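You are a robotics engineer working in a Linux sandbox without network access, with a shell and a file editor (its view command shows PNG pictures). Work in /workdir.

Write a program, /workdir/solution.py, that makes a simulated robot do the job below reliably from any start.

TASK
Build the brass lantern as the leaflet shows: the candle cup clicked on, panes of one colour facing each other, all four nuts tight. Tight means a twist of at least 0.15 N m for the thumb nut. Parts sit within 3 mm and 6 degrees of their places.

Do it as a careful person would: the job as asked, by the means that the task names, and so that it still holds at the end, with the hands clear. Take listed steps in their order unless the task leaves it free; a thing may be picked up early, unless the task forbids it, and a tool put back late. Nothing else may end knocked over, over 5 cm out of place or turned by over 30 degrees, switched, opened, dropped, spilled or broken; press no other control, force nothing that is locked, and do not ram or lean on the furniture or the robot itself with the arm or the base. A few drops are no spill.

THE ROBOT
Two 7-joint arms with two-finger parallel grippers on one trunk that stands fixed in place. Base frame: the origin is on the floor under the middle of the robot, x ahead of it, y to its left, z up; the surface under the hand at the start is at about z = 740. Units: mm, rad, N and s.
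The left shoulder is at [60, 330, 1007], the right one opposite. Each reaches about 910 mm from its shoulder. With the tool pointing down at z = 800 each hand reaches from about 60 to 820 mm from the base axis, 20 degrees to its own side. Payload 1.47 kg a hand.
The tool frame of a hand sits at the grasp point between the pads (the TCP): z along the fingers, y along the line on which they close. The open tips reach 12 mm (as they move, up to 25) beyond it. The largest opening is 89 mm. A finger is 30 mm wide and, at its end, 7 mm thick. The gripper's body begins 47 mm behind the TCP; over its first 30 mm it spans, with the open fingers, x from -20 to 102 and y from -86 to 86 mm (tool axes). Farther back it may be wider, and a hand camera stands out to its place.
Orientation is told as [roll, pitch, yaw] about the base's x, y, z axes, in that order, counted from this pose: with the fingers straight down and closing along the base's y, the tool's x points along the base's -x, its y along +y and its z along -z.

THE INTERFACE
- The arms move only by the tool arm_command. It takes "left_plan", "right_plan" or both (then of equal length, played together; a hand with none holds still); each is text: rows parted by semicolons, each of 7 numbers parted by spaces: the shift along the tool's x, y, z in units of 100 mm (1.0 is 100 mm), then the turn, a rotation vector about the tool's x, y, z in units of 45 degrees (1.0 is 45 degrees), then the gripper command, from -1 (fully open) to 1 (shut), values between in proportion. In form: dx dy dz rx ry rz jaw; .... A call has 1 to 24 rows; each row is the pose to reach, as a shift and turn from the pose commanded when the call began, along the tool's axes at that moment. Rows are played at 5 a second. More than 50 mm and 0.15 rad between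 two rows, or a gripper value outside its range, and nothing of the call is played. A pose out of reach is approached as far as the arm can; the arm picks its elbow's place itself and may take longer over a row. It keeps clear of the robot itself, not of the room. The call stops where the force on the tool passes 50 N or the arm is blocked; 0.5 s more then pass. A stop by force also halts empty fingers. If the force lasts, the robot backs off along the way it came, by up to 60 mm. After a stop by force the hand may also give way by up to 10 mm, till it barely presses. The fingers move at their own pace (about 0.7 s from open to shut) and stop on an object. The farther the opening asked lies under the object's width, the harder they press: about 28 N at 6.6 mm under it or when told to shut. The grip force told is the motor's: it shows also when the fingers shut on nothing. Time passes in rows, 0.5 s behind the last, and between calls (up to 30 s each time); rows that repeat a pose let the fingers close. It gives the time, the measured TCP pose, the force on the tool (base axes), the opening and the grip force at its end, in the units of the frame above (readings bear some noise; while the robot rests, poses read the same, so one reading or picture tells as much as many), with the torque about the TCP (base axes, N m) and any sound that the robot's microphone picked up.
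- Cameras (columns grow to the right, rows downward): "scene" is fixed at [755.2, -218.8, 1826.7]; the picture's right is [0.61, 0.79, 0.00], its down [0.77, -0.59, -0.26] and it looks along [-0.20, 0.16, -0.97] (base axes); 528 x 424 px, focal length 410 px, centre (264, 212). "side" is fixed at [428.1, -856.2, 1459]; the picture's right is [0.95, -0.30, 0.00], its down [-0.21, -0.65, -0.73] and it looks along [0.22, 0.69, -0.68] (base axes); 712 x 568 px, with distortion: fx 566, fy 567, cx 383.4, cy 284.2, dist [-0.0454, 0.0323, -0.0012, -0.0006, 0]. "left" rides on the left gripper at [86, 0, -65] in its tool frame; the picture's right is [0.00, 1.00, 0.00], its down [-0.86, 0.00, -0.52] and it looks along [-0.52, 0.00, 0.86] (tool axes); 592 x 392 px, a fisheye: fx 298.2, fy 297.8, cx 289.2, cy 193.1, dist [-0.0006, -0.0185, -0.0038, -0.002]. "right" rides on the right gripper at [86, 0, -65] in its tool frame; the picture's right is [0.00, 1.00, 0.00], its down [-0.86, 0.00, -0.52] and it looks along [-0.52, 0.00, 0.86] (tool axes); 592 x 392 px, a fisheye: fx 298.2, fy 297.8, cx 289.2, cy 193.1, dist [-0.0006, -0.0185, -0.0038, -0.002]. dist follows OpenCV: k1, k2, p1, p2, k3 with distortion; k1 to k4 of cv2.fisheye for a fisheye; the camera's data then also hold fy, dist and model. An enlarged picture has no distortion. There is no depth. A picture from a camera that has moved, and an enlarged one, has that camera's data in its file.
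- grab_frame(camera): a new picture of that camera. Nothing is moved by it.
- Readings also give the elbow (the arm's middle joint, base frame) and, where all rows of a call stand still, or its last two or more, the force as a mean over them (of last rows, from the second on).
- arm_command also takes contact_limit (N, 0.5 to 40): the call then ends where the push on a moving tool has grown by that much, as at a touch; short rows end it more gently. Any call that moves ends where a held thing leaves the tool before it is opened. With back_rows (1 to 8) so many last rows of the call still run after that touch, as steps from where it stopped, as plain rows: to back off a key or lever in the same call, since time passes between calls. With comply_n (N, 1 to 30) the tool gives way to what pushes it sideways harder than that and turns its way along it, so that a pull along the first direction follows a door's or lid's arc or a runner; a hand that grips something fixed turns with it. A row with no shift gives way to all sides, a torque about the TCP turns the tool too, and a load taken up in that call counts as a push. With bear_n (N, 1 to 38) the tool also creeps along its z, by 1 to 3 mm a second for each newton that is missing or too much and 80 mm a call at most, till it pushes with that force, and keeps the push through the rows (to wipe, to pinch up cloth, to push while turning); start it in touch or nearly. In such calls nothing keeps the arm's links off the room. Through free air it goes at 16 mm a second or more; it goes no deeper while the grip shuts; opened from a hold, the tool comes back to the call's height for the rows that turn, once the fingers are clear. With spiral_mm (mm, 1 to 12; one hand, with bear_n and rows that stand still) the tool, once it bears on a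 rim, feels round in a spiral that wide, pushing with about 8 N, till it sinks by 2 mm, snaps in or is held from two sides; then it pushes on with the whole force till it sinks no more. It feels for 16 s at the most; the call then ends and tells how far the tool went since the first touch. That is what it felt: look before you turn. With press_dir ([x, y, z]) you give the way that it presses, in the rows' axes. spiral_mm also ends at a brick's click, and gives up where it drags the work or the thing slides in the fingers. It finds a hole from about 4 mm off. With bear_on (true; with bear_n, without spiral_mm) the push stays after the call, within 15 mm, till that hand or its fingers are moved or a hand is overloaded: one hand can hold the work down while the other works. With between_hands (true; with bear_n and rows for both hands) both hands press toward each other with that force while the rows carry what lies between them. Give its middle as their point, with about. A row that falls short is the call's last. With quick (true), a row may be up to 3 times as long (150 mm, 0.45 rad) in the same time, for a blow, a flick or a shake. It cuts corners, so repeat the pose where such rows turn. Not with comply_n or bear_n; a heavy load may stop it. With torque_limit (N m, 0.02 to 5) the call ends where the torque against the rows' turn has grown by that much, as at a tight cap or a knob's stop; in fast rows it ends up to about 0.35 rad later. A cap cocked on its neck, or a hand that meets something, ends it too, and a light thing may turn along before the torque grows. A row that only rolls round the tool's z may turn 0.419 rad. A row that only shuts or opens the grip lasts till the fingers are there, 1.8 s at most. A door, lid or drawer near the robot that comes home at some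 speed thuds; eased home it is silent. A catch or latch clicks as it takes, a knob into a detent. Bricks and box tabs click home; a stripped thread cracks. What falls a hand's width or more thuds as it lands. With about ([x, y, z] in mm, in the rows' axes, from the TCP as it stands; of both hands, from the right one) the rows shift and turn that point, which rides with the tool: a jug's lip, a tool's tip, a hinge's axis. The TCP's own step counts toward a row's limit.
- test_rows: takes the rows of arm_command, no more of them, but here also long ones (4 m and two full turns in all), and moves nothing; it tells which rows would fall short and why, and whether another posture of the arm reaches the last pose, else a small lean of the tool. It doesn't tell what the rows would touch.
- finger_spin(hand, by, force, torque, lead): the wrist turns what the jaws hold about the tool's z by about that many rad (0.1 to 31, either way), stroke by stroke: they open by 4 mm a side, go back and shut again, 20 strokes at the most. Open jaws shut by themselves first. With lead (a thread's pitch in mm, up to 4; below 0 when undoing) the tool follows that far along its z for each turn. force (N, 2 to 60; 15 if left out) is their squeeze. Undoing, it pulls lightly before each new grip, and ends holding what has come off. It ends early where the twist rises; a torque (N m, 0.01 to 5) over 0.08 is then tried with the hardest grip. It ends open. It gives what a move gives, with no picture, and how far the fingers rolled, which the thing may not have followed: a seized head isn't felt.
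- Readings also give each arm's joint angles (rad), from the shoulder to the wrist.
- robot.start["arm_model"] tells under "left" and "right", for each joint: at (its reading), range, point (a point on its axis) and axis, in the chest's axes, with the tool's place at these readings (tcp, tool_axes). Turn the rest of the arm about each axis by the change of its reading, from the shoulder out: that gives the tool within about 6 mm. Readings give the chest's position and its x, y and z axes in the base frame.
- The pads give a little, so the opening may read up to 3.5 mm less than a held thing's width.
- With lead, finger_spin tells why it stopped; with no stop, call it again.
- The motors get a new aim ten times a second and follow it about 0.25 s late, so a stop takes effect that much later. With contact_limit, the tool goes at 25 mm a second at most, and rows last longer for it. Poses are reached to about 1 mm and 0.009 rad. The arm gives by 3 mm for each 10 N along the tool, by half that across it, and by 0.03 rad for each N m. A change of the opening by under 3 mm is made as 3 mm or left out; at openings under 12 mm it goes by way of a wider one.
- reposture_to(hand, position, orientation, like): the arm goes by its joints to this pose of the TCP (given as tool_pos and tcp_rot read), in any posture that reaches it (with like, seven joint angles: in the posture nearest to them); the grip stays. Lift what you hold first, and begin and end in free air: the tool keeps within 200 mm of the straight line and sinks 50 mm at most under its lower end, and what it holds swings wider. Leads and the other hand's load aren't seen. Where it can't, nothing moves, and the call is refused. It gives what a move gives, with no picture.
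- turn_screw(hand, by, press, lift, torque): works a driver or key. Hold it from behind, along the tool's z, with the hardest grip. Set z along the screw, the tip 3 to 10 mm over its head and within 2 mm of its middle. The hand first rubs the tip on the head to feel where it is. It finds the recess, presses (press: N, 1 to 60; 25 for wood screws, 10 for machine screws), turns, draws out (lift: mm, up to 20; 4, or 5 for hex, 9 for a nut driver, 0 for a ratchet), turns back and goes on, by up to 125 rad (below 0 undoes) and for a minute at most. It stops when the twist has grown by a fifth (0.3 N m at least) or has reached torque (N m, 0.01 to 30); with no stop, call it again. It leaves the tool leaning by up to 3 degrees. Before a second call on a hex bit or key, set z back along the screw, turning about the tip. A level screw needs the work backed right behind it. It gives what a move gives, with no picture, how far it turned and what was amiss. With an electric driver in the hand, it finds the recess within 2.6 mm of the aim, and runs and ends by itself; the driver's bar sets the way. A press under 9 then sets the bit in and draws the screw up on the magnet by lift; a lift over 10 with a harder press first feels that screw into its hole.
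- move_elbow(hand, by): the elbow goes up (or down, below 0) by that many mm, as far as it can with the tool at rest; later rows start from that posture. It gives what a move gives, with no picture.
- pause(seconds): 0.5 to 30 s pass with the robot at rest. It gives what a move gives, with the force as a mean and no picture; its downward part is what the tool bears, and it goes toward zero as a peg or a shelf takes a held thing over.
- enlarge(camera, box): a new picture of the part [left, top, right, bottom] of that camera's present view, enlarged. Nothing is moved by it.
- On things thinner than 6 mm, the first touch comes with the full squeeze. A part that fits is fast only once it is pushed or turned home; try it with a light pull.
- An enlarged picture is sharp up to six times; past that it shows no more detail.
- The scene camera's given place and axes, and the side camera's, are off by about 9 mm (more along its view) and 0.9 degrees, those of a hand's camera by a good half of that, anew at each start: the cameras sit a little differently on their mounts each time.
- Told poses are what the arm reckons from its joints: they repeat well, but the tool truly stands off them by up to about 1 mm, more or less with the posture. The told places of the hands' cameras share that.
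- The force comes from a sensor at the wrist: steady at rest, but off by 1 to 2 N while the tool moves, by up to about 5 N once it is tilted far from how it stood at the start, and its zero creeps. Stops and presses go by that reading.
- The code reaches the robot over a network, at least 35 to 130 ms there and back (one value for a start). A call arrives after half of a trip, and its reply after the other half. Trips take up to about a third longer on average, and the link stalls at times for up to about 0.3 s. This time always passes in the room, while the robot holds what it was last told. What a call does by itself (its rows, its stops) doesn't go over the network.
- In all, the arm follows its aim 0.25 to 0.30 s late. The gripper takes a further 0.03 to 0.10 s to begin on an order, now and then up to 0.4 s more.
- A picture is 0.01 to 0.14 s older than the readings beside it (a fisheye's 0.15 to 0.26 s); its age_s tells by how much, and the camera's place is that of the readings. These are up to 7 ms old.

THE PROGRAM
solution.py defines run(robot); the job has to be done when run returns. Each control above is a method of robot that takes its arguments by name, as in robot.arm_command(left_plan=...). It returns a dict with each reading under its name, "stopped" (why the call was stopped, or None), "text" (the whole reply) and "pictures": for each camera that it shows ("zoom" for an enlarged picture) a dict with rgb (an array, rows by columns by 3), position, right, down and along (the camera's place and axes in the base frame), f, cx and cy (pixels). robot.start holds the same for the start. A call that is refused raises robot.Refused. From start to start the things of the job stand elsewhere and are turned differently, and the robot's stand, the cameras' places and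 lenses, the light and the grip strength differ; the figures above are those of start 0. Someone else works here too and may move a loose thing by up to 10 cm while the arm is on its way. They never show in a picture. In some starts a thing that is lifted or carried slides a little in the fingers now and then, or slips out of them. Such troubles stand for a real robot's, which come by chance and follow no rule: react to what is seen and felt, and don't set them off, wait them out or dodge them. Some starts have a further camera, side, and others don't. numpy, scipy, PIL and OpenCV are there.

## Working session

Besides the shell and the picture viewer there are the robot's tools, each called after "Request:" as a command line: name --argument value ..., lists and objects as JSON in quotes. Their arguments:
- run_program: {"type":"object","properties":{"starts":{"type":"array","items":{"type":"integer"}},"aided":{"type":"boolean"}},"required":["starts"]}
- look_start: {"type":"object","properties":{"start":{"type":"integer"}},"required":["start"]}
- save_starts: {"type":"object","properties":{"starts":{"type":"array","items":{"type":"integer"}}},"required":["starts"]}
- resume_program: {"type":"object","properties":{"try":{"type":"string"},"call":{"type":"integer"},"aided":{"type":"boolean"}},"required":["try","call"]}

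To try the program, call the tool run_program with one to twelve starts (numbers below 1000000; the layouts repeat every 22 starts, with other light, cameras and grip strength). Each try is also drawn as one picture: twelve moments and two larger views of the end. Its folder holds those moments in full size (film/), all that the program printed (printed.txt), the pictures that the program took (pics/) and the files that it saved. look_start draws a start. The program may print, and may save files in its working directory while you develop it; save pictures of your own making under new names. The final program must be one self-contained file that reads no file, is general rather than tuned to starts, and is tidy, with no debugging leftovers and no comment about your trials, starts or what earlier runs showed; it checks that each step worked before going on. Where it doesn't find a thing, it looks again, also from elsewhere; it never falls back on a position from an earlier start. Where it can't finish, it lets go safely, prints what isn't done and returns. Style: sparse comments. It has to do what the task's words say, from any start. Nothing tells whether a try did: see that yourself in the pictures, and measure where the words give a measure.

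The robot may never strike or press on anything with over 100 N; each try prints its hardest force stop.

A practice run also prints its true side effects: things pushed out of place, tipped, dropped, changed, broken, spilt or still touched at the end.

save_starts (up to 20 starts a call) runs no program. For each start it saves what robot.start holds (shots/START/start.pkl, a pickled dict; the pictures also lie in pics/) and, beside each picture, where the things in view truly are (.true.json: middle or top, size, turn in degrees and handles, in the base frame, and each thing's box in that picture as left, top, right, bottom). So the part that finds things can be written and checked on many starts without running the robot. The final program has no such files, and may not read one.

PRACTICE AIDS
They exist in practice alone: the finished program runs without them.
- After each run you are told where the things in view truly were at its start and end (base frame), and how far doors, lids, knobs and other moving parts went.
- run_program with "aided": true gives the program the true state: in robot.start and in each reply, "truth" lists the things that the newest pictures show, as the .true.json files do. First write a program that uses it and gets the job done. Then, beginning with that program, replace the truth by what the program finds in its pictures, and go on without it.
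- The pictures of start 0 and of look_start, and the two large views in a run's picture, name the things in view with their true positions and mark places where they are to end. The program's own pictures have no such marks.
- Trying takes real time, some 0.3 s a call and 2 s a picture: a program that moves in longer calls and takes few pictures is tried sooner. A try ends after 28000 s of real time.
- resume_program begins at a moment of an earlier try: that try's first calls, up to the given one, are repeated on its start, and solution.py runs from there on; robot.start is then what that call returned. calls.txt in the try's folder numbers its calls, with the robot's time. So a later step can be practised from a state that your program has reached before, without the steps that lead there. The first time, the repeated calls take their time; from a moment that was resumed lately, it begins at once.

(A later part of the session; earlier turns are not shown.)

```bash
cd /workdir; cat src/f_find.py
```

```text
# ---------------------------------------------------------------- finding things

# How each kind can rest: (tilt, the turn about the vertical after which it looks the same), in degrees.
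RESTS = {
    "foot": [(0, 90)], "lantern": [(0, 360)], "roof": [(0, 90)],
    "cup": [(0, 0), (180, 0), (90, 360)], "candle": [(0, 0), (90, 360)], "post": [(0, 90), (90, 180)],
    "panel": [(0, 180), (90, 180)], "pane": [(0, 180), (90, 180)], "nut": [(0, 0), (90, 360), (143.6, 360)],
}
ROUND, SHEETS, TRAYS = ("cup", "candle", "nut"), ("panel", "pane"), ("board", "rack")
WORK_AREA = np.array([(440, -720), (900, 580)], float)


class Part:
    """A loose part is propped if it leans on others. One in the lantern has a seat, in the foot's frame,
    and stands by rise over it; the cup and the nuts are home only once they are fast."""

    def __init__(self, kind, colour, pose=np.eye(4), shape=None):
        self.kind, self.colour, self.pose, self.shape = kind, colour, pose, shape or SHAPES[kind]
        self.score, self.propped, self.seat, self.rise, self.fast = 0.0, False, None, 0.0, False

    def at(self, pose):
        return Part(self.kind, self.colour, pose, self.shape)

    @property
    def middle(self):
        return apply(self.pose, self.shape.middle)

    @property
    def corners(self):
        return apply(self.pose, self.shape.corners)

    @property
    def home(self):
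        return self.seat is not None and self.rise == 0 and (self.fast or self.kind not in ("cup", "nut"))

    @property
    def flipped(self):
        return self.pose @ frame(self.shape.middle) @ turn(X, np.pi) @ frame(-self.shape.middle)

    @property
    def gripped(self):
        """The pose once the fingers have shut: a sheet that leans in its slot straightens."""
        leans = self.kind in SHEETS and self.pose[2, 2] > 0.985 and not self.propped
        return upright(self.pose, 7) if leans else self.pose

    @property
    def twins(self):
        """The poses that describe the part equally well; sheets and posts have no top end of their own."""
        return [T for T in (self.pose, self.flipped) if T[2, 2] > -0.5] if self.kind in (*SHEETS, "post") else [self.pose]

    def distance(self, points):
        return self.shape.distance(apply(inv(self.pose), points))

    def tint(self, views, others):
        """The share of the part's rim that has its colour in the views."""
        shares = []
        for view in views:
            points = Edges(view, self.shape, self.pose, [(part.shape, part.pose) for part in others]).points
            if len(points) > 5:
                rgb = lookup(view.image(0), view.project(points + 2.5 * unit(self.middle - points)))
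                shares += list(colours(rgb, view.table)[self.colour])
        return np.mean(shares or [0])

    def spill(self, views, others):
        """The share of a band round the part's outline that has its colour too, other parts aside."""
        shares = []
        for view in views:
            gap = cv2.distanceTransform(1 - view.silhouette(self.shape, self.pose).astype(np.uint8), cv2.DIST_L2, 5)
            band = abs(gap * norm(view.eye - self.middle) / view.focal[0] - 2.5) < 1.5
            for other in others:
                if other.colour == self.colour and norm(other.middle - self.middle) < other.shape.radius + 60:
                    band &= ~view.silhouette(other.shape, other.pose)
            shares += list(colours(view.image(0)[band], view.table)[self.colour])
        return np.mean(shares or [0])

    def fit(self, views, others, spread, pivot=None):
        """A fit to the views; spread is along and about the pivot's axes, upright ones if none is given."""
        if pivot is None:
            pivot = frame(self.middle) @ turn(Z, heading(self.pose[:3, 0]))
        spread = np.array(spread, float)
        if self.kind in ROUND:
            spread[3:][abs(self.pose[:3, 2] @ pivot[:3, :3]) > 0.9] = 0
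        hiding = [(part.shape, part.pose) for part in others if part is not self]
        return Fit(self.shape, self.pose, views, hiding, spread, pivot)


def resting(part, tilt, yaw):
    """The pose that has the part's middle over the origin and its lowest point at height 0."""
    T = turn(Z, yaw * DEG) @ turn(X, tilt * DEG) @ shift(*-part.shape.middle)
    return shift(z=-apply(T, part.shape.corners)[:, 2].min()) @ T


def rests(part):
    if part.kind in TRAYS:
        return [resting(part, 0, yaw) for yaw in range(-20, 21, 2)]
    step = min(400 / part.shape.radius, 24)
    return [resting(part, tilt, yaw) for tilt, period in RESTS[part.kind] for yaw in np.arange(0, period or 1, step)]


def table_colour(views):
    grid = np.mgrid[500:820:8, -600:500:8, TABLE:TABLE + 1].reshape(3, -1).T
    pixels = [view.project(grid) for view in views]
    seen = np.vstack([lookup(view.image(0), p[view.inside(p)]) for view, p in zip(views, pixels)])
    seen = seen[np.argsort((seen[:, 0] + 8) / (seen[:, 1] + 8))]
    return np.median(seen[len(seen) // 20:len(seen) // 3], 0)


def colours(rgb, table):
    """Which pixels have which colour, judged against the table's own."""
    r, g, b = np.moveaxis(np.log((rgb + 8) / (table + 8)), -1, 0)
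    warm, red = r - b, r - g
    return {
        "brass": (warm > 1.08) & (red < 0.27 + 0.22 * warm) & (red > 0.12 + 0.17 * warm),
        "orange": (warm > 0.8) & (red > 0.3 + 0.21 * warm) & (r > -0.05),
        "dark": (warm > 0.5) & (red > 0.2 + 0.27 * warm) & (r < -0.1),
        "white": (warm > 0.25) & (warm < 0.68) & (red < 0.08 + 0.5 * warm) & (r > 0.1),
        "blue": (warm < 0.55) & (red > 0.09 + 0.5 * warm),
        "wood": (warm > 0.68) & (warm < 1.08) & (red < 0.2 + 0.3 * warm),
        "table": (abs(warm) < 0.17) & (abs(red - 0.5 * warm) < 0.07),
    }


class Survey:
    """For each point of a grid over the table, the share of the views that show each colour there."""
    STEP, RISE = 3, 6

    def __init__(self, views, area):
        self.views = views
        (x0, y0), (x1, y1) = area
        self.grid = np.moveaxis(np.mgrid[x0:x1:self.STEP, y0:y1:self.STEP], 0, -1)
        self.layers, self.labels = {}, []
        for view in views:
            masks = colours(view.image(0), view.table)
            self.names = list(masks)
            label = np.select(list(masks.values()), range(2, len(masks) + 2), 1).astype(np.uint8)
            label[~view.inside(np.moveaxis(np.indices(label.shape)[::-1], 0, -1))] = 0
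            label[view.silhouette(*view.fingers[0])] = 0
            self.labels.append(label)

    def level(self, z):
        return max(round((z - TABLE - 2) / self.RISE), 0)

    def share(self, colour, level):
        if level not in self.layers:
            points = np.dstack([self.grid, np.full(self.grid.shape[:2], TABLE + 2 + level * self.RISE)])
            seen = np.array([cv2.remap(label, view.project(points).astype(np.float32), None, cv2.INTER_NEAREST)
                             for view, label in zip(self.views, self.labels)])
            count = np.float32(0.7) + (seen > 0).sum(0, np.float32)
            self.layers[level] = {name: (seen == i + 2).sum(0, np.float32) / count for i, name in enumerate(self.names)}
        return self.layers[level][colour]

    def covered(self, parts, margin):
        """The cells of the grid that lie under or near the parts."""
        mask = np.zeros(self.grid.shape[:2], np.uint8)
        for part in parts:
            mask |= self.cells(part.corners)
        return cv2.distanceTransform(1 - mask, cv2.DIST_L2, 5) <= margin / self.STEP

    def table_outline(self):
        """The corners of the table, as far as the views show it."""
        top = cv2.morphologyEx((self.share("table", 0) > 0.5).astype(np.uint8), cv2.MORPH_OPEN, np.ones((5, 5), np.uint8))
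        return cv2.convexHull(self.grid[top > 0].astype(np.float32))[:, 0]

    def cells(self, outline):
        mask = np.zeros(self.grid.shape[:2], np.uint8)
        cells = np.round((outline[:, :2] - self.grid[0, 0]) / self.STEP).astype(np.int32)
        return cv2.fillConvexPoly(mask, cv2.convexHull(cells[:, ::-1].copy()), 1)

    def table_top(self, outline, parts):
        """Places on the table, and how far each is from its edge and from things that are no part of the job."""
        top = (self.share("table", 0) > 0.3) | self.covered(parts, 30)
        top = cv2.morphologyEx(top.astype(np.uint8), cv2.MORPH_CLOSE, np.ones((9, 9), np.uint8))
        margins = cv2.distanceTransform(np.pad(top * self.cells(outline), 1), cv2.DIST_L2, 5)[1:-1:2, 1:-1:2] * self.STEP
        places = self.grid[::2, ::2][margins > 0]
        return np.c_[places, np.full(len(places), TABLE)], margins[margins > 0]

    def match(self, shape, shares, pose):
        """How well the colour fills the part's outline, and stops there, at each place of the grid."""
        points = apply(pose, shape.points[np.linspace(0, len(shape.points) - 1, 61).astype(int)])
        outward = points - apply(pose, shape.middle)
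        total = 0
        for weight, probes in ((1, points - 2.5 * unit(outward)), (-0.7, points + 7 * unit(outward * [1, 1, 0]))):
            for probe in probes:
                cells = -np.round(probe[:2] / self.STEP).astype(int)
                total = total + weight * np.roll(shares(self.level(probe[2])), cells, (0, 1))
        return total / len(points)

    def find(self, sample, count, known, outline):
        """Sightings of parts like the sample that are not among the known ones, till so many are sure."""
        poses = [shift(z=TABLE if sample.kind in TRAYS else TABLE + 5) @ pose for pose in rests(sample)]
        free = ~self.covered([part for part in known if part.colour == sample.colour], 5)
        shares = lru_cache(lambda level: self.share(sample.colour, level) * free)
        matches = np.array([self.match(sample.shape, shares, pose) for pose in poses])
        best = matches.max(0) * free * self.cells(outline) * np.interp(self.grid[..., 0], (810, 920), (1, 0.4))
        found = []
        for _ in range(count + 12):
            cell = np.unravel_index(best.argmax(), best.shape)
            if best[cell] < 0.06 or sum(part.score > 0.38 + 0.5 * best[cell] for part in found) >= count:
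                break
            near = norm(self.grid - self.grid[cell], axis=2)
            scores, places = matches[:, near < 10], self.grid[near < 10]
            guesses = [sample.at(shift(*places[scores[i].argmax()]) @ poses[i])
                       for i in np.argsort(-scores.max(1))[:None if sample.kind in ROUND else 4]]
            part = self.confirm(guesses, known + found)
            if part:
                part.score += 0.5 * best[cell]
                found.append(part)
                best[self.covered([part], 6)] = 0
            best[near < 18] = 0
        return sorted(found, key=lambda part: -part.score)

    def unexplained(self, colour, known):
        """The shares of a colour at all levels, leaving out what the known parts show or hide."""
        rest = copy(self)
        rest.layers, rest.labels = {}, [label.copy() for label in self.labels]
        for (view, label), part in product(zip(self.views, rest.labels), known):
            if part.kind not in TRAYS:
                label[view.silhouette(part.shape, part.pose) & ((label != self.names.index(colour) + 2) | (part.colour == colour))] = 0
        return np.dstack([rest.share(colour, level) for level in range(self.level(TABLE + 230))])

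    def tumbled(self, sample, hints, known, outline):
        """Parts like the sample in any pose, as when one leans on others; hints are parts found at rest."""
        volume, spacing = self.unexplained(sample.colour, known), np.array([self.STEP, self.STEP, self.RISE])
        origin, shape = np.r_[self.grid[0, 0], TABLE + 2], sample.shape
        points = shape.points[np.linspace(0, len(shape.points) - 1, 61).astype(int)] - shape.middle
        probes = np.vstack([points - 2.5 * unit(points), points + 7 * unit(points)])

        def match(places, turns):
            at = places[:, None] + probes @ turns.transpose(0, 2, 1)
            shares = map_coordinates(volume, np.moveaxis((at - origin) / spacing, -1, 0), order=1, mode="nearest")
            return shares @ np.repeat((1, -0.7), 61) / 61 - 0.03 * np.maximum(TABLE - 1 - at[:, :61, 2].min(1), 0)

        peaks = gaussian_filter(np.maximum(volume - 0.4, 0), shape.radius / 4 / spacing) * self.cells(outline)[..., None]
        guesses = [hint.pose for hint in hints]
        for _ in range(4):
            place = origin + spacing * np.unravel_index(peaks.argmax(), peaks.shape)
            peaks[norm(self.grid - place[:2], axis=2) < shape.radius + 10] = 0
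            if len(self.showing(place)) > 2:
                guesses += [T @ shift(*-shape.middle) for T in swarm(match, place, shape.radius)]
        found, lean = [], min(250 / shape.radius, 8)
        for guess in map(sample.at, guesses):
            views = self.showing(guess.middle)
            fit = guess.fit(views, known, (3, 3, 3, lean, lean, lean), guess.pose @ frame(shape.middle))
            part = sample.at(fit.search(2.5, 600).refine((2.5, 1.5, 1)).pose)
            part.score = fit.score + 0.5 * match(part.middle[None], part.pose[None, :3, :3])[0] - 0.06
            part.score, part.propped = part.score - 0.03 * max(sunk(part, known) - 2.5, 0), True
            if fit.score > 0.25 and len(views) > 2:
                found.append(part)
        return found

    def showing(self, point, within=np.inf):
        """The nearest views that have the point in them."""
        views = [view for view in self.views if view.inside(view.project(point), 15) and norm(view.eye - point) < within]
        return sorted(views, key=lambda view: norm(view.eye - point))[:5]

    def confirm(self, guesses, known):
        guesses = [guess for guess in guesses if not any(overlap(guess, part) for part in known)]
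        if not guesses:
            return None
        part = likeliest(guesses, self.showing(guesses[0].middle), known, (2.5, 1.5, 1))
        return part if part.score > 0.2 else None


def swarm(match, place, radius, groups=8, size=300):
    """Well matching poses near a place; the groups narrow down apart, so that look-alike poses survive."""
    turns = Rotation.from_quat(RANDOM.normal(size=(groups * size, 4)))
    places = place + RANDOM.normal(size=(groups * size, 3)) * radius / 5
    for width in np.geomspace(radius / 6, 0.6, 14):
        order = np.argsort(-match(places, turns.as_matrix()).reshape(groups, size))
        parents = np.repeat(order[:, :size // 30] + size * np.arange(groups)[:, None], 30)
        noise = RANDOM.normal(size=(len(parents), 6)) * width
        noise[::30] = 0
        places, turns = places[parents] + noise[:, :3], Rotation.from_rotvec(noise[:, 3:] * 2 / radius) * turns[parents]
    return [frame(p, R) for p, R in zip(places[::size], turns.as_matrix()[::size])]


def ground(points, known):
    """The height of the table, or of the board or rack on it, under each point."""
    level = np.array(points) * [1, 1, 0] + [0, 0, TABLE + 4]
    height = np.full(len(level), TABLE)
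    for tray in known:
        if tray.kind in TRAYS:
            size = tray.shape.corners.max(0)[:2]
            height[(abs(apply(inv(tray.pose), level)[:, :2]) < size).all(1)] = BOARD
    return height


def sunk(part, known):
    return (ground(part.corners, known) - part.corners[:, 2]).max() if part.kind not in TRAYS else 0


def likeliest(guesses, views, known, reaches):
    """Sets each guess on the ground and fits it; one that lies across an edge may lean."""
    fits = []
    for guess in guesses:
        heights = ground(guess.corners, known) if guess.kind not in TRAYS else np.array([TABLE])
        across = np.ptp(heights) > 0
        if not across or abs(sunk(guess, known)) > 2.5:
            guess.pose = shift(z=heights.mean() - guess.corners[:, 2].min()) @ guess.pose
        lean = 220 / guess.shape.radius if across else 2.5 if guess.kind in SHEETS else 1
        turned = min(200 / guess.shape.radius, 8)
        fits.append(guess.fit(views, known, (3, 3, 3 if across else 1, lean, lean, turned)).search(reaches[0], 400))
    parts = []
    for fit in sorted(fits, key=lambda fit: -fit.score)[:4]:
        part = guesses[0].at(fit.refine(reaches).pose)
        if part.kind in TRAYS:
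            part.pose = shift(*part.pose[:2, 3], TABLE) @ turn(Z, heading(part.pose[:3, 0]))
        free = not any(overlap(part, other) for other in known)
        part.score = free * (fit.score - 0.03 * max(abs(sunk(part, known)) - 2.5, 0))
        parts.append(part)
    return max(parts, key=lambda part: part.score)


def overlap(a, b):
    if b.kind == "board" and a.kind in ("nut", "cup"):
        return norm(apply(inv(b.pose), a.middle)[:2] - RING) < 16
    if norm(a.middle - b.middle) > a.shape.radius + b.shape.radius or (a.kind in TRAYS) != (b.kind in TRAYS):
        return False
    points = a.middle + 0.7 * (apply(a.pose, a.shape.points[::5]) - a.middle)
    return (b.distance(points) < (-1 if b.kind == "foot" else 1)).mean() > 0.15


STOCK = {("board", "wood"): 1, ("rack", "wood"): 1, ("foot", "brass"): 1, ("roof", "brass"): 1, ("post", "dark"): 4,
         ("candle", "white"): 1, ("pane", "blue"): 2, ("pane", "orange"): 2, ("panel", "brass"): 4,
         ("cup", "brass"): 1, ("nut", "brass"): 4}
LOOKALIKES = ("cup", "nut")
```

```bash
cd /workdir; cat src/g_plan.py
```

```text
# ---------------------------------------------------------------- planning

# A way to grip a part: the place between the fingers, with z towards the wrist and y the closing direction; the
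# width there; the turns about z and y; how far the fingertips reach past the place, and stand aside of it; a cost.
Hold = namedtuple("Hold", "place width step pitches reaches asides cost")
Grasp = namedtuple("Grasp", "pose width opening")
ANY = (*range(-160, 161, 10), -5, 5)
ON_END = turn(X, np.pi / 2)
ON_FACE = [turn(X, side * np.pi / 2) @ shift(z=1.5) for side in (1, -1)]


def sheet_holds(height, depth):
    """By the faces at the top, by the faces at an end, and with the pads' corners across the edges where it lies flat."""
    return ([Hold(shift(z=height - depth), 3, 180, ANY, (depth, depth - 6), (0, 7, -7), 0)]
            + [Hold(shift(x, 0, height - depth), 3, 180, (0, 10, -10, 20, -20), (depth, depth - 6), (0,), 0.25) for x in (-13, 13)]
            + [Hold(shift(x, 0, height / 2), 3, 180, range(0, 360, 15), (4,), (0,), 0.6) for x in (-34, 34)]
            + [Hold(shift(x, 0, height / 2) @ face, height, 180, (20, -20, 32, -32), (0,), (15, -15), 0.5 + abs(x) / 100)
               for x in (-35, -22, 0, 22, 35) for face in ON_FACE])


HOLDS = {
    "cup": [Hold(shift(z=19), 27, 15, ANY, (7, 4), (0, 7, -7), 0),
            Hold(shift(z=5), 38, 15, range(0, 360, 15), (6, 2), (0, 7, -7), 0.8)],
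    "candle": [Hold(shift(z=46), 21, 15, ANY, (12, 7, 3), (0, 7, -7), 0),
               Hold(shift(z=16), 21, 30, range(0, 360, 15), (7,), (0,), 1)],
    "post": [Hold(shift(z=96), 18, 90, ANY, (14, 7, 2), (0, 7, -7), 0),
             Hold(shift(z=55), 18, 90, range(0, 360, 15), (6, 0), (0,), 1)],
    "panel": sheet_holds(36, 9), "pane": sheet_holds(72, 12),
    "roof": [Hold(shift(z=58), 24, 15, (0, 5, -5, 10, -10, 20, -20), (9,), (0,), 0)],
    "nut": [Hold(shift(z=18), 24.8, 15, ANY, (9, 6, 3), (0, 3.5, -3.5, 7, -7), 0),
            Hold(shift(z=16.5) @ ON_END, 33, 180, range(0, 360, 10), (7, 4), (0, 7, -7), 1)],
}


@lru_cache(maxsize=None)
def grasps(kind):
    """Tool poses in the part's own frame, with the widths, openings and costs that go with them."""
    poses, facts = [], []
    for hold in HOLDS[kind]:
        arounds = np.array([hold.place @ tool_pose((0, 0, 0), angle * DEG) for angle in range(0, 360, hold.step)])
        for pitch, reach, aside in product(hold.pitches, hold.reaches, hold.asides):
            turned = arounds @ turn(Y, pitch * DEG) @ shift(aside, 0, reach - tip_depth(hold.width))
            fits = gripper_shape(round(hold.width + 2)).distance(apply(inv(turned[0]), SHAPES[kind].points)).min() > 0
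            if fits and (abs(pitch) >= 30 or not aside or hold.cost):
                for room, cramped in ((30, 0), (16, 0.2), (8, 0.45)) if hold.width < 5 else ((16, 0), (8, 0.25)):
                    cost = hold.cost + 0.03 * (hold.reaches[0] - reach) + 0.015 * abs(aside) + cramped
                    poses.append(turned)
                    facts += [(hold.width, round(max(hold.width + room, 13)), cost)] * len(turned)
    return np.vstack(poses), *np.array(facts).T


def released(width, opening):
    return round(min(opening, width + 16))


def alike(kind, pose):
    """The poses in which the part is just as well placed."""
    step = 15 if kind in ROUND else 180 if kind in SHEETS else 90
    return [pose @ turn(Z, angle * DEG) for angle in range(0, 360, step)]


def clearance(shape, pose, parts):
    """Roughly the gap between a shape and the parts; the ground may come a little nearer."""
    points = apply(pose, shape.hull)
    gap = points[:, 2].min() - TABLE + 1.5
    for part in parts:
        near = points[norm(points - part.middle, axis=1) < part.shape.radius + 30]
        if len(near) and near[:, 2].min() < part.corners[:, 2].max() + 40:
            theirs = apply(inv(pose) @ part.pose, part.shape.hull)
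            gap = min(gap, min(part.distance(near).min(), shape.distance(theirs).min()) + 1.5 * (part.kind in TRAYS))
    return gap


def approach_room(opening, pose, parts):
    """The least gap that the open gripper has on its way in."""
    room = np.inf
    for back in np.linspace(0, HOVER, 5):
        if room > 1.5:
            room = min(room, clearance(gripper_shape(round(opening)), pose @ shift(z=-back), parts))
    return room


def lowest(poses, widths):
    """The height of the gripper's lowest point at each pose."""
    heights = np.zeros(poses.shape[:-2])
    for width in np.unique(widths):
        corners = gripper_shape(round(width)).corners
        rows = poses[..., widths == width, 2, :]
        heights[..., widths == width] = (rows[..., :3] @ corners[ConvexHull(corners).vertices].T).min(-1) + rows[..., 3]
    return heights


def plan(hand, part, targets, rises, parts, allowed=None, extra=0.0, tries=0):
    """The easiest (cost, grasp, target) that takes the part to one of the targets, or None.

    rises: the heights over the target at which the hand has to be able to hold it.
    allowed tells which grasps may be used, extra is each target's own cost.
    After failed tries it asks for more room and adds a random cost, so as to go another way."""
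    held, others, targets = hand.load is part, [other for other in parts if other is not part], np.array(targets)
    poses, widths, openings, costs = (np.array([v]) for v in (*hand.grasp, 0.0)) if held else grasps(part.kind)
    picks = part.gripped @ poses
    usable = allowed(poses) if allowed else np.ones(len(poses), bool)
    if not held:
        usable &= (abs(picks[:, 2, 1]) < 0.8) & (lowest(picks, widths) > ground(part.corners, parts).min() + 1)
        costs = costs + np.maximum.reduce([hand.strain(T) for T in (picks, picks @ shift(z=-HOVER), shift(z=LIFT) @ picks)])
    index = np.flatnonzero(usable & np.isfinite(costs))
    places = targets[:, None] @ poses[index]
    possible = (abs(places[..., 2, 1]) < 0.2) & (places[..., 2, 2] < -0.15)
    possible &= lowest(places, widths[index]) > ground(targets[:, :3, 3], parts)[:, None] + 1
    totals = np.full(possible.shape, np.inf)
    totals[possible] = np.maximum.reduce([hand.strain(shift(z=rise) @ places[possible]) for rise in (0, *rises)])
    totals += costs[index] + np.reshape(extra, (-1, 1)) + 0.15 * tries * RANDOM.random(len(index))

    @lru_cache(maxsize=None)
    def room_to_pick(i):
        room = 10 if held else approach_room(openings[i], picks[i], parts)
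        if held or room < 2.5:
            return room
        skimming = max(1.7 - 0.2 * tries, 0) * (part.kind in SHEETS and widths[i] > 5)
        return min(room, clearance(gripper_shape(round(widths[i])), picks[i], others) + 1 - skimming)

    @lru_cache(maxsize=None)
    def hidden(i):
        eye = (picks[i] @ shift(z=-HOVER) @ LENS)[:3, 3]
        points = apply(part.pose, part.shape.points[::len(part.shape.points) // 40])
        return np.any([other.shape.hides(*(apply(inv(other.pose), p) for p in (eye, points))) for other in others
                       if norm(other.middle - part.middle) < 200] + [np.zeros(len(points))], 0).mean()

    best, checks = None, 0
    for flat in np.argsort(totals, axis=None):
        k, j = np.unravel_index(flat, totals.shape)
        i = index[j]
        if not totals[k, j] < (best[0] if best else np.inf) or checks + room_to_pick.cache_info().currsize > 900:
            break
        room, shape = room_to_pick(i), gripper_shape(released(widths[i], openings[i]))
        for rise in (0, 25):
            if room >= 2.5:
                room, checks = min(room, clearance(shape, shift(z=rise) @ places[k, j], others)), checks + 1
        if room >= 2.5:
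            cost = totals[k, j] + 0.1 * (1 + tries) * max(5 - room, 0) + 1.5 * max(hidden(i) - 0.3, 0) * (not held)
            if not best or cost < best[0]:
                best = cost, Grasp(poses[i], widths[i], round(openings[i])), targets[k]
    return best


def pushes(hands, part, parts, bold):
    """The level pushes (hand, first pose, step, strain) for which the shut fingers and the part have room.

    Along the rack's lanes its holders only guide the part; a bold push counts on that in any direction."""
    others, fingers = [other for other in parts if other is not part], gripper_shape(0)
    points = apply(part.pose, part.shape.hull) - part.middle
    axis = heading(part.pose[:3, 0 if part.kind in SHEETS else 2])
    upstanding = [other for other in others if other.kind not in TRAYS]
    ways = [(rot(Z * (axis + angle * DEG)) @ X, upstanding if bold else others) for angle in np.arange(0, 360, 22.5)]
    ways += [(sign * rack.pose[:3, 1], upstanding) for rack in others for sign in (1, -1)
             if rack.kind == "rack" and ground(part.corners, [rack]).max() > TABLE]
    for way, obstacles in ways:
        way = unit(way * [1, 1, 0])
        snug = min(clearance(part.shape, shift(z=1) @ part.pose, obstacles), 1) - 1.5
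        steps = list(takewhile(lambda step: clearance(part.shape, frame(step + Z) @ part.pose, obstacles) > snug,
                               np.outer(np.arange(10, 241, 10), way)))[1::2]
        lane = points[abs(points @ np.cross(Z, way)) < 16]
        rear = (lane @ way).min()
        for hand, quarter, lean, depth in product(hands, range(4), (0, 25), (-10, -3, 1)) if steps else ():
            tips = part.middle + (rear - (21, 14)[quarter % 2]) * way
            tips[2] = max(tips[2] + lane[lane @ way < rear + 4, 2].min() + depth, ground([tips], parts)[0] - 1)
            first = tool_pose(tips, heading(way) + quarter * np.pi / 2,
                              lean * DEG * np.cross(rot(Z * hand.bearing(frame(tips))) @ X, Z)) @ shift(z=-tip_depth(0))
            first = shift(z=tips[2] - apply(first, fingers.corners)[:, 2].min()) @ first
            if np.isfinite(hand.strain(first)) and clearance(fingers, shift(z=2.5) @ first, parts) > 2.5:
                for step in takewhile(lambda step: clearance(fingers, frame(step + 2.5 * Z) @ first, others) > 2.5, steps):
                    yield hand, first, step, hand.strain(first) + hand.strain(frame(step) @ first) + 0.2 * max(depth, -4)


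def meetings(giver, taker, site):
    """Tool poses for a hand that holds a sheet, which turn one of its long edges to the other hand; the best first."""
    part, poses, offers = giver.load, [], []
    places = np.array([(site[0] + x, site[1] + y, TABLE + z) for x in (0, 60, 120) for y in range(-180, 181, 45)
                       for z in range(90, 251, 40)])
    for flip in (np.eye(4), inv(part.pose) @ part.flipped):
        grasp = inv(flip) @ giver.grasp.pose
        up, across = unit(Z - grasp[:3, 2]), unit(-Z - grasp[:3, 2]) * giver.side
        for yaw, tilt in product((0, 20, -20), (0, 10, -10)) if abs(grasp[2, 2]) < 0.9 else ():
            R = rot(Z * yaw * DEG) @ rot(X * tilt * DEG) @ np.array([np.cross(across, up), across, up])
            sheets = np.array([frame(place, R) @ frame(-part.shape.middle) for place in places])
            poses.append(sheets @ grasp)
            offers.append([sheets @ tool_pose(2.5 * part.shape.middle, swing) for swing in (0, np.pi)])
    if not poses:
        return []
    costs = giver.strain(np.array(poses)) + taker.strain(np.array(offers)).min(1)
    costs += (places[:, 2] - TABLE) / 150 + np.maximum(170 - norm(places[:, :2] - site, axis=1), 0) / 60
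    return np.vstack(poses)[np.argsort(costs, axis=None)[:np.isfinite(costs).sum()]]


def viewpoint(at, swing, raised, distance=320):
    """The tool pose whose camera looks at a place on the table."""
    T = tool_pose((0, 0, 0), swing * DEG) @ turn(Y, raised * DEG)
    camera = T @ LENS
    return frame(np.array([*at[:2], TABLE]) - distance * camera[:3, 2] - camera[:3, 3], T[:3, :3])


def lookouts(hand, foot):
    """Tool poses on the hand's own side from which its camera sees the lantern and what is held over it."""
    scene = apply(foot, [(x, y, z) for x, y in 1.3 * RODS for z in (0, 230)])
    found = []
    for around, roll, aside, up in product(range(70, 121, 10), range(-90, 91, 15), (-25, 0, 25), (0, 12)):
        back = rot(Z * hand.side * around * DEG) @ rot(-Y * 36 * DEG)
        camera = frame(foot[:3, 3] + 130 * Z + 420 * back[:, 0], back @ np.array([Y, -Z, -X]).T)
        T = camera @ turn(Z, roll * DEG) @ turn(Y, aside * DEG) @ turn(X, -up * DEG) @ inv(LENS)
        view = hand.outlook(T)
        pixels = view.project(scene)
        if view.inside(pixels, 5).all() and pixels[:, 1].max() < 280 and norm((T - foot)[:2, 3]) > 260:
            found.append(T)
    return np.array(found)


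HOVER, LIFT = 55, 35
VIEWPOINTS = {
    "right": [((640, -300), -100, 10), ((660, -480), -20, 22), ((690, -330), 0, 35), ((640, -380), 90, 10),
              ((660, -140), 30, 28), ((650, -30), -60, 15)],
    "left": [((640, 280), 100, 10), ((660, 380), 10, 22), ((690, 250), 0, 35), ((640, 280), -90, 10),
             ((660, 60), -30, 28)],
}
```

```bash
cd /workdir; sed -n 1,470p src/h_job.py
```

```text
# ---------------------------------------------------------------- the job

# The height over the table of each part's underside where it meets the lantern, and where it ends.
HEIGHTS = {
    "cup": (33, FLOOR_Z), "candle": (51, 36), "post": (ROD_TOP_Z, FLOOR_Z), "panel": (POST_TOP_Z, FLOOR_Z),
    "pane": (POST_TOP_Z, FLOOR_Z + 36), "roof": (ROD_TOP_Z, POST_TOP_Z), "nut": (ROD_TOP_Z, ROOF_TOP_Z),
}
OVER_RODS = ROD_TOP_Z + 14
SIDES = [turn(Z, k * np.pi / 2) @ shift(y=50) for k in range(4)]
Step = namedtuple("Step", "kind colour place")
STEPS = ([Step("cup", "brass", np.eye(4)), Step("candle", "white", np.eye(4))]
         + [Step("post", "dark", shift(*rod)) for rod in RODS]
         + [Step("panel", "brass", side) for side in SIDES]
         + [Step("pane", colour, side) for colour, side in zip(("blue", "orange") * 2, SIDES)]
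         + [Step("roof", "brass", np.eye(4))]
         + [Step("nut", "brass", shift(*rod)) for rod in RODS])
NUDGES = [(0, 0), (0, 0), (1.3, 0), (-1.3, 0), (0, 1.3), (0, -1.3)]
PITCH, TWIST = 1.0, 0.3
# With a safe grip on a panel the hand would meet the candle. So it slides this far alone, or its pane pushes it home.
PANEL_GAP = 8


def seats_of(step):
    return alike(step.kind, shift(z=HEIGHTS[step.kind][1]) @ step.place)


def fills(part, step):
    return part.kind == step.kind and part.seat is not None and norm((part.seat - step.place)[:2, 3]) < 1


class Builder:
    def __init__(self, robot):
        self.robot, self.readings = robot, dict(robot.start)
        self.hands = [Hand(robot, name, self.readings) for name in ("left", "right")]
        self.parts, self.refuted = [], []
        self.tries = self.misses = self.searches = 0
        self.outline = self.places = self.margins = self.site = None

    def loose(self, kind, colour=None):
        return [part for part in self.parts
                if part.kind == kind and part.seat is None and colour in (None, part.colour)]

    @property
    def foot(self):
        return self.loose("foot")[0]

    @property
    def built(self):
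        return [part for part in self.parts if part.seat is not None]

    @property
    def undone(self):
        return [step for step in STEPS if not any(part.home and fills(part, step) for part in self.built)]

    @property
    def due(self):
        """The steps of the leaflet's first unfinished stage; their order is free."""
        undone = self.undone
        return [step for step in undone if step.kind == undone[0].kind]

    @property
    def slots(self):
        return [rack.pose @ shift(x, y, BOARD - TABLE) @ turn(Z, np.pi / 2) for rack in self.loose("rack") for x, y in HOLDERS]

    @property
    def carrier(self):
        return next((hand for hand in self.hands if hand.load), None)

    def other(self, hand):
        return self.hands[hand is self.hands[0]]

    def besides(self, *parts):
        return [part for part in self.parts if part not in parts]

    # ------------------------------------------------------------ moving about

    def room(self, hand, T):
        others = self.besides(hand.load)
        gap = clearance(hand.load.shape, T @ hand.in_hand, others) if hand.load else np.inf
        openings = {round(hand.opening)} if hand.load else {0, round(hand.width), round(hand.opening)}
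        return min(gap, *(clearance(gripper_shape(opening), T, others) for opening in openings))

    def lifted(self, hand, T, level):
        """The pose raised till nothing of the hand or its load is under the level."""
        points = [apply(T, gripper_shape(round(opening)).corners) for opening in (hand.opening, hand.width)]
        if hand.load:
            points.append(apply(T @ hand.in_hand, hand.load.shape.corners))
        return hand.within_reach(shift(z=max(level - np.vstack(points)[:, 2].min(), 0)) @ T)

    def on_own_side(self, hand, T):
        beyond = (self.foot.pose[1, 3] - apply(T, [(0, 0, 0), (0, 0, -247)])[:, 1]) * hand.side
        return beyond.max() < 90

    def park(self, hand):
        if hand.role != "parked":
            self.travel(hand, tool_pose((350, 440 * hand.side, 1020), 0.5 * hand.side), "parked")

    def travel(self, hand, goal, role="working"):
        """Only one hand works over the table at a time."""
        other = self.other(hand)
        if role == "working" and not (other.role == "watching" and self.on_own_side(hand, goal)):
            self.park(other)
        hand.role = role
        if hand.wound(role == "working"):
            high = self.lifted(hand, hand.aim, 1000)
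            if high[2, 3] > hand.aim[2, 3] + 10:
                stopped = hand.move(high)
                self.check(hand, stopped != SHORT and stopped)
            self.check(hand, hand.unwind())
        self.check(hand, hand.move(*self.route(hand, goal), still=2))

    def route(self, hand, goal):
        """Poses that lead to the goal clear of all that is known. A load is carried no higher than it need be."""
        poses, heights = [hand.aim, *hand.path([goal], 35, 0.11)], []
        for T in poses:
            if hand.load and T is not poses[0] and T is not poses[-1]:
                T = shift(z=min(hand.aim[2, 3], goal[2, 3]) - T[2, 3]) @ T
            for level in range(800 if self.parts else 920, 1000, 20):
                high = self.lifted(hand, T, level)
                if self.room(hand, high) > 13:
                    break
            heights.append(high[2, 3])
        heights = np.minimum(np.maximum.accumulate(heights), np.maximum.accumulate(heights[::-1])[::-1])
        poses = [hand.within_reach(shift(z=height - T[2, 3]) @ T) for T, height in zip(poses, maximum_filter1d(heights, 3))]
        return [T for T in poses if min(norm(T - hand.aim), norm(T - goal)) > 0.05] + [goal]

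    def check(self, hand, stopped=None):
        part = hand.load
        if part:
            if stopped:
                hand.grip(0)
            part.pose = hand.pose @ hand.in_hand
            if hand.opening < 0.3 * hand.grasp.width:
                hand.load = None
                raise Mishap(f"the {part.kind} slipped out of the fingers", part)
        if stopped:
            near = min(self.besides(part, *self.built), key=lambda other: other.distance(hand.pose[None, :3, 3]), default=None)
            raise Mishap(f"the {hand.name} hand was stopped: {stopped}", None if stopped == SHORT else near)

    def feel(self, hand, goal, slow=(0,), force=4):
        """A straight move that ends at a touch; it goes slowly round the given distances from its end.

        Tells how far short of the goal the touch was."""
        way = goal[:3, 3] - hand.aim[:3, 3]
        left, poses = norm(way), []
        while left > 0 or not poses:
            ahead = min([left - mark - 5 for mark in slow if left > mark - 4] + [40])
            left = max(left - max(ahead, 2.5), 0)
            poses.append(frame(goal[:3, 3] - unit(way) * left, goal[:3, :3]))
        hand.play(poses[:24], contact_limit=force)
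        self.check(hand)
        return (goal[:3, 3] - hand.pose[:3, 3]) @ unit(way)

    def sink(self, hand, level, slow, force):
        return self.feel(hand, shift(z=level - hand.aim[2, 3]) @ hand.aim, slow, force)

    def withdraw(self, hand):
        """Straight up, till the hand and its load are clear of the lantern and of what else is near."""
        near = [part.corners[:, 2].max() for part in self.besides(hand.load)
                if norm((part.middle - hand.aim[:3, 3])[:2]) < part.shape.radius + 20]
        goal = self.lifted(hand, hand.aim, max(near + [BOARD + 20]) + 14)
        if norm(goal - hand.aim) > 1:
            self.check(hand, hand.move(goal, stride=20 if hand.load else 30, still=2))

    # ------------------------------------------------------------ looking

    def look_from(self, hand, T, detail=None):
        for _ in range(10):
            T = hand.within_reach(T)
            if not self.parts or self.room(hand, T) > 25:
                break
            T = shift(z=20) @ T
        self.travel(hand, T)
        return hand.picture(detail, 15)

    def tour(self, hand, turned=0):
        return [self.look_from(hand, viewpoint(at, swing + turned, raised)) for at, swing, raised in VIEWPOINTS[hand.name]]

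    def look_round(self, point, swings=(-100, -35, 35, 100), detail=None):
        hand = self.carrier or min(self.hands, key=lambda hand: norm(point - hand.shoulder) - 80 * (hand.role == "working"))
        hand.width = hand.width if hand.load else WIDEST
        bearing = hand.bearing(frame(point)) / DEG
        return [self.look_from(hand, viewpoint(point, bearing + swing, 20 - abs(swing) / 7, 270), detail) for swing in swings]

    def lacking(self, kind, colour):
        return STOCK[kind, colour] - sum((part.kind, part.colour) == (kind, colour) for part in self.parts)

    def missing(self):
        return [Part(*sort) for sort in STOCK if self.lacking(*sort)]

    def take_stock(self):
        views = []
        for hand in self.hands:
            own = self.tour(hand)
            hand.mount = calibrate(own, hand.lens)
            for view in own:
                view.pose = view.told @ hand.mount
            hand.table = table_colour(own)
            for view in own:
                view.table = hand.table
            views += own
        survey = Survey(views, WORK_AREA)
        self.outline = survey.table_outline()
        self.register(survey)
        self.places, self.margins = survey.table_top(self.outline, self.parts)
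        self.search(views)

    def register(self, survey, after_mishap=False):
        """Forgets the loose parts that the survey doesn't show in their places, and finds the missing ones."""
        for part in self.besides(self.carrier and self.carrier.load, *self.built):
            views = survey.showing(part.middle, 420)
            if len(views) < 2:
                continue
            if part.kind == "foot":
                self.find_lantern(survey)
            elif not self.refit(part, views, (2.5, 1.5, 1), 0.3):
                self.parts.remove(part)
        doubtful = []
        for sample in self.missing():
            count = self.lacking(sample.kind, sample.colour)
            found = survey.find(sample, count + (sample.kind in LOOKALIKES), self.parts, self.outline)
            if after_mishap and sample.kind in HEIGHTS:
                former = [part for part in self.refuted[-1:] if part.kind == sample.kind]
                found += survey.tumbled(sample, found[:3] + former, self.parts, self.outline)
                found += self.on_lantern(sample, survey.showing(self.foot.middle))
            elif sample.kind not in LOOKALIKES:
                self.admit([part for part in found if part.score > 0.55])
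            doubtful += [part for part in found if part.tint(survey.showing(part.middle), self.parts) > 0.25]
        for _ in range(12):
            doubtful = sorted(filter(self.wanted, doubtful), key=lambda part: -part.score)
            if doubtful:
                rivals = [part for part in doubtful if norm(part.middle - doubtful[0].middle) < doubtful[0].shape.radius]
                doubtful = [part for part in doubtful if part not in rivals]
                self.admit(self.inspect(rivals))

    def inspect(self, rivals):
        """The sightings of one place that enlarged pictures bear out; one that has led to a mishap counts for less."""
        views = self.look_round(rivals[0].middle, (-70, 0, 70), np.vstack([part.corners for part in rivals]))
        kinds = {part.kind for part in rivals}
        for sample in self.missing() if kinds & {*LOOKALIKES} else ():
            if sample.kind in {*LOOKALIKES} - kinds:
                rivals.append(sample.at(frame(rivals[0].middle - sample.shape.middle)))
        for part in rivals:
            self.refit(part, views, (2.5, 1.5, 1, 0.6), 0)
            part.score *= np.interp(part.tint(views, self.parts), (0.1, 0.6), (0, 1))
            part.score -= 0.04 * (part.propped + min(self.mishaps_at(part), 2))
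            if part.kind in LOOKALIKES:
                part.score += 0.12 - 0.45 * part.spill(views, self.parts)
        return [part for part in rivals if part.score > 0.35]

    def mishaps_at(self, part):
        return sum(norm(old.middle - part.middle) < 6 for old in self.refuted)

    def on_lantern(self, sample, views):
        """Brass parts in a seat or lying on the foot or the roof, where their colour doesn't give them away."""
        if sample.colour != "brass" or len(views) < 3:
            return []
        lantern = self.lantern
        views = [view.ignoring(lantern.shape, lantern.pose) for view in views]
        base = self.foot.pose @ shift(z=ROOF_TOP_Z if sample.kind == "nut" else FLOOR_Z)
        fits = [sample.at(base @ shift(*0.6 * rod) @ pose).fit(views, self.parts, (11, 11, 0.5, 1, 1, 4)).search(3)
                for rod in RODS for pose in rests(sample) if sample.kind != "roof"]
        fits = [sample.at(fit.pose).fit(views, self.parts, (2, 2, 2, 5, 5, 4)).search(2, 600).search(1.2, 400).refine()
                for fit in sorted(fits, key=lambda fit: -fit.score)[:10]]
        fits += [self.seat_fit(sample, seats_of(step)[0], views) for step in self.due if step.kind == sample.kind]
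        found = [sample.at(fit.pose) for fit in fits]
        for part, fit in zip(found, fits):
            part.score, part.propped = fit.score + 0.15, True
        return [part for part in found if part.score > 0.4]

    def wanted(self, part):
        return self.lacking(part.kind, part.colour) and not any(overlap(part, old) for old in self.parts)

    def admit(self, found):
        for part in filter(self.wanted, sorted(found, key=lambda part: -part.score)):
            slot = self.slot_of(part)
            if slot is not None:
                part.pose, part.propped = slot, False
            self.parts.append(part)
            if part.propped:
                self.note_seat(part)

    def note_seat(self, part):
        """A part may have fallen into a place of its own."""
        entry, height = HEIGHTS[part.kind]
        for step, pose in product(self.due, part.twins):
            seat = min(seats_of(step), key=lambda seat: norm(rotvec(inv(self.foot.pose @ seat) @ pose)))
            offset = inv(self.foot.pose @ seat) @ pose
            if (step[:2] == (part.kind, part.colour) and norm(offset[:2, 3]) < 3 and norm(rotvec(offset)) < 0.2
                    and offset[2, 3] < entry - height - 3):
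                self.seat(part, seat, pose)

    def seat(self, part, seat, pose):
        rise = (pose - self.foot.pose @ seat)[2, 3]
        part.seat, part.rise = seat, rise * (rise > 2.5 + PANEL_GAP * (part.kind == "panel"))
        part.pose = self.foot.pose @ shift(z=part.rise) @ seat

    def seat_fit(self, part, seat, views):
        """The best fit of the part in the seat, at any height."""
        entry, height = HEIGHTS[part.kind]
        fits = [part.at(self.foot.pose @ shift(z=rise) @ seat).fit(views, self.besides(part), (0.5, 0.5, 1.5, 0.3, 0.3, 1))
                for rise in np.arange(0, entry - height - 2, 4)]
        if fits[0].search(1, 200).refine().score > 0.45 and part.kind != "nut":
            return fits[0]
        return max([fits[0]] + [fit.search(1, 200).refine() for fit in fits[1:]], key=lambda fit: fit.score)

    def seen_in(self, part, seat, views):
        """Whether the views show the part in the seat; notes how far down it is."""
        fit = self.seat_fit(part, seat, views)
        if fit.score > 0.25:
            self.seat(part, seat, fit.pose)
        return fit.score > 0.25

    def slot_of(self, part):
        """The pose in which a sheet that is in a slot of the rack would stand straight."""
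        for slot, pose in product(self.slots, part.twins) if part.kind in SHEETS else ():
            offset = inv(slot) @ pose
            if norm(offset[:3, 3] * [1, 1.6, 1]) < 9 and abs(offset[0, 0]) > 0.98 and offset[2, 2] > 0.97:
                return slot @ turn(Z, np.pi * (offset[0, 0] < 0))
        return None

    def search(self, views):
        """Looks over the whole table again, from other places, while parts are missing."""
        for turned in RANDOM.uniform(15, 40, 2) * (1, -1):
            if self.missing() and not self.carrier and self.searches < 7:
                views = views[-11:] + [view for hand in self.hands for view in self.tour(hand, turned)]
                if self.searches and any(sample.kind in LOOKALIKES for sample in self.missing()):
                    self.parts = self.besides(*(part for kind in LOOKALIKES for part in self.loose(kind)))
                self.register(Survey(views, WORK_AREA), bool(self.loose("foot")))
                self.searches = self.searches + 1 if self.missing() else 0
        if self.missing():
            self.refuted = []

    def refit(self, part, views, reaches, least):
        """Corrects a loose part's pose, if the views show it near there."""
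        slot, others = self.slot_of(part), self.besides(part)
        if slot is not None:
            seen = part.at(slot).fit(views, others, (1, 0.4, 0.4, 4, 0.3, 0.3), slot @ shift(z=7))
            seen.search(reaches[0]).refine(reaches[1:])
        elif part.propped:
            seen = part.fit(views, others, (2, 2, 1.5, 2, 2, 2)).search(reaches[0]).refine(reaches[1:])
            seen.score -= 0.03 * max(sunk(part.at(seen.pose), others) - 2.5, 0)
        else:
            rolled = [part.at(frame(part.middle) @ pose) for pose in rests(part)] if part.kind in LOOKALIKES else []
            seen = likeliest([part.at(part.pose), *rolled], views, others, reaches)
        part.score, part.pose = seen.score, seen.pose if seen.score > least else part.pose
        return seen.score > least

    def sight_rack(self, view, slot):
        """Measures the rack's place near a slot; tells by how much it was off."""
        rack = self.loose("rack")[0]
        fit = rack.fit([view], self.parts, (2, 2, 0.3, 0.05, 0.05, 0.5), frame(slot[:3, 3])).search(1.5).refine()
        if fit.score < 0.25:
            raise Mishap("the rack is not where it was", rack)
        change, rack.pose = fit.pose @ inv(rack.pose), fit.pose
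        return change

    def sight(self, hand, part):
        """Brings a part's pose up to date from a close picture."""
        if part.seat is not None:
            return self.sight_lantern(hand.picture(self.foot.corners))
        slot = self.slot_of(part)
        view = hand.picture(part.corners, 22 if slot is None else 45)
        if slot is not None:
            part.pose = self.sight_rack(view, slot) @ slot
        if not self.refit(part, [view], (2, 1.3, 0.8, 0.5), 0.4 if slot is None else 0.25):
            raise Mishap(f"the {part.kind} is not where it was", part)
        if part.kind == "candle" and self.wick_sign(view, part.flipped) > self.wick_sign(view, part.pose):
            part.pose = part.flipped

    def wick_sign(self, view, pose):
        """Over 0 if the view shows a wick on a candle in that pose, under 0 if it shows that there is none."""
        fit = Part("wick", "white", pose).fit([view], self.parts, (0.5, 0.5, 0.5, 0, 0, 0)).search(0.6, 400)
        return sum(e.agreement(0.1).sum() - 0.2 * len(e.index) for e, _ in fit.edges(100))

    def sight_thread(self, hand, seat):
        """The roof has play on the rods, so a nut is aimed by its own rod."""
        rod = Part("thread", "brass", self.foot.pose @ shift(*seat[:2, 3]))
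        fit = rod.fit([hand.picture(rod.corners, 25)], self.parts, (1.2, 1.2, 0.3, 0, 0, 0)).search(1).refine()
        if fit.score > 0.25:
            self.foot.pose = fit.pose @ shift(*-seat[:2, 3])

    @property
    def lantern(self):
        shape = merged([(self.foot.shape, np.eye(4))] + [(part.shape, shift(z=part.rise) @ part.seat) for part in self.built])
        return Part("lantern", "brass", upright(self.foot.pose, 100), shape)

    def lantern_in(self, views):
        """The foot's pose as the views show it, with all that is on it."""
        fit = self.lantern.fit(views, self.besides(self.foot, *self.built), (2.5, 2.5, 1.2, 0.3, 0.3, 1.5))
        if fit.search(2).refine().score < 0.3:
            raise Mishap("the lantern is not where it was", self.foot)
        return fit.pose

    def sight_lantern(self, *views):
        self.foot.pose = self.lantern_in(views)
        for part in self.built:
            part.pose = self.foot.pose @ shift(z=part.rise) @ part.seat

    def find_lantern(self, survey):
        try:
            self.sight_lantern(*survey.showing(self.foot.middle))
        except Mishap:
            for found in survey.find(self.lantern, 1, self.besides(self.foot, *self.built), self.outline):
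                turned = heading(found.pose[:3, 0]) - heading(self.foot.pose[:3, 0])
                self.foot.pose = found.pose @ turn(Z, wrap(turned, np.pi / 2) - turned)
                self.sight_lantern(*survey.showing(self.foot.middle))

    def tied(self, view):
        """The view, shifted so that it shows the lantern where another view did."""
        view.pose = self.foot.pose @ inv(self.lantern_in([view])) @ view.pose
        return view

    def sight_load(self, views, hand):
        """Measures how the part lies in the fingers."""
        part, tool = hand.load, views[0].tool
        part.pose = tool @ hand.in_hand
        near, far = (part.fit(views, self.built, spread, tool @ shift(z=12)).search(spread[0]).search(1.5).refine()
                     for spread in ((1.5, 0.15, 3, 0.3, 1.5, 0.4), (5, 0.2, 8, 0.5, 6, 0.6)))
        fit = far if far.score > near.score + 0.05 else near
        if fit.score < 0.2:
            raise Mishap(f"the {part.kind} is not seen in the fingers")
        part.pose, hand.grasp = fit.pose, hand.grasp._replace(pose=inv(fit.pose) @ tool)

    def second_view(self, hand, points):
        """The other hand's view of the lantern, from across the first hand's line of sight."""
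        other = self.other(hand)
        poses = lookouts(other, self.foot.pose)
        along = abs(unit(((poses @ LENS)[:, :3, 3] - self.foot.middle) * [1, 1, 0]) @ hand.aim[:3, 0])
        away = norm(poses[:, :3, 3] - other.aim[:3, 3], axis=1)
        spines = [apply(T, np.outer(np.arange(0, 301, 50), -Z)) for T in (hand.aim, *poses)]
        apart = np.array([cdist(spines[0], spine).min() for spine in spines[1:]])
        best = (other.strain(poses) + 2 * np.maximum(along - 0.75, 0) + np.minimum(away, 30) / 200
                + np.maximum(240 - apart, 0) / 40).argmin()
        if away[best] > 20:
            self.travel(other, poses[best], "watching")
        view = other.picture(points)
        view.fingers.append((gripper_shape(round(hand.opening)), hand.pose))
        return view

    # ------------------------------------------------------------ picking and placing

    def easiest(self, part, targets, rises, by=None, obstacles=None, **wishes):
        """The (hand, grasp, target) that takes the part to one of the targets most easily, or None."""
        ways, first, by = [], part.pose, by or self.hands
        for hand, part.pose in [(hand, first) for hand in self.hands if hand.load is part] or product(by, part.twins):
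            way = hand in by and plan(hand, part, targets, rises, obstacles or self.parts, tries=self.tries, **wishes)
            if way:
                ways.append((way[0] + 0.1 * (hand.role != "working"), part.pose, (hand, *way[1:])))
        _, part.pose, way = min(ways, key=lambda way: way[0], default=(0, first, None))
        return way

    def take(self, part, choose):
        """Grips the part by the grasp that choose gives; tells the hand and the part's target."""
        for _ in range(3):
            way = choose()
            if not way:
                raise NoWay(f"no grasp suits the {part.kind}", part)
            hand, grasp, target = way
            if hand.load:
                return hand, target
            hand.width = grasp.opening
            self.travel(hand, part.gripped @ grasp.pose @ shift(z=-HOVER))
            self.sight(hand, part)
            goal = part.gripped @ grasp.pose
            change = inv(hand.aim) @ goal @ shift(z=-HOVER)
            if norm(change[:3, 3]) < 12 and norm(rotvec(change)) < 0.17 and approach_room(grasp.opening, goal, self.parts) > 1.5:
                break
        else:
            raise Mishap(f"the {part.kind}'s pose is unclear", part)
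```

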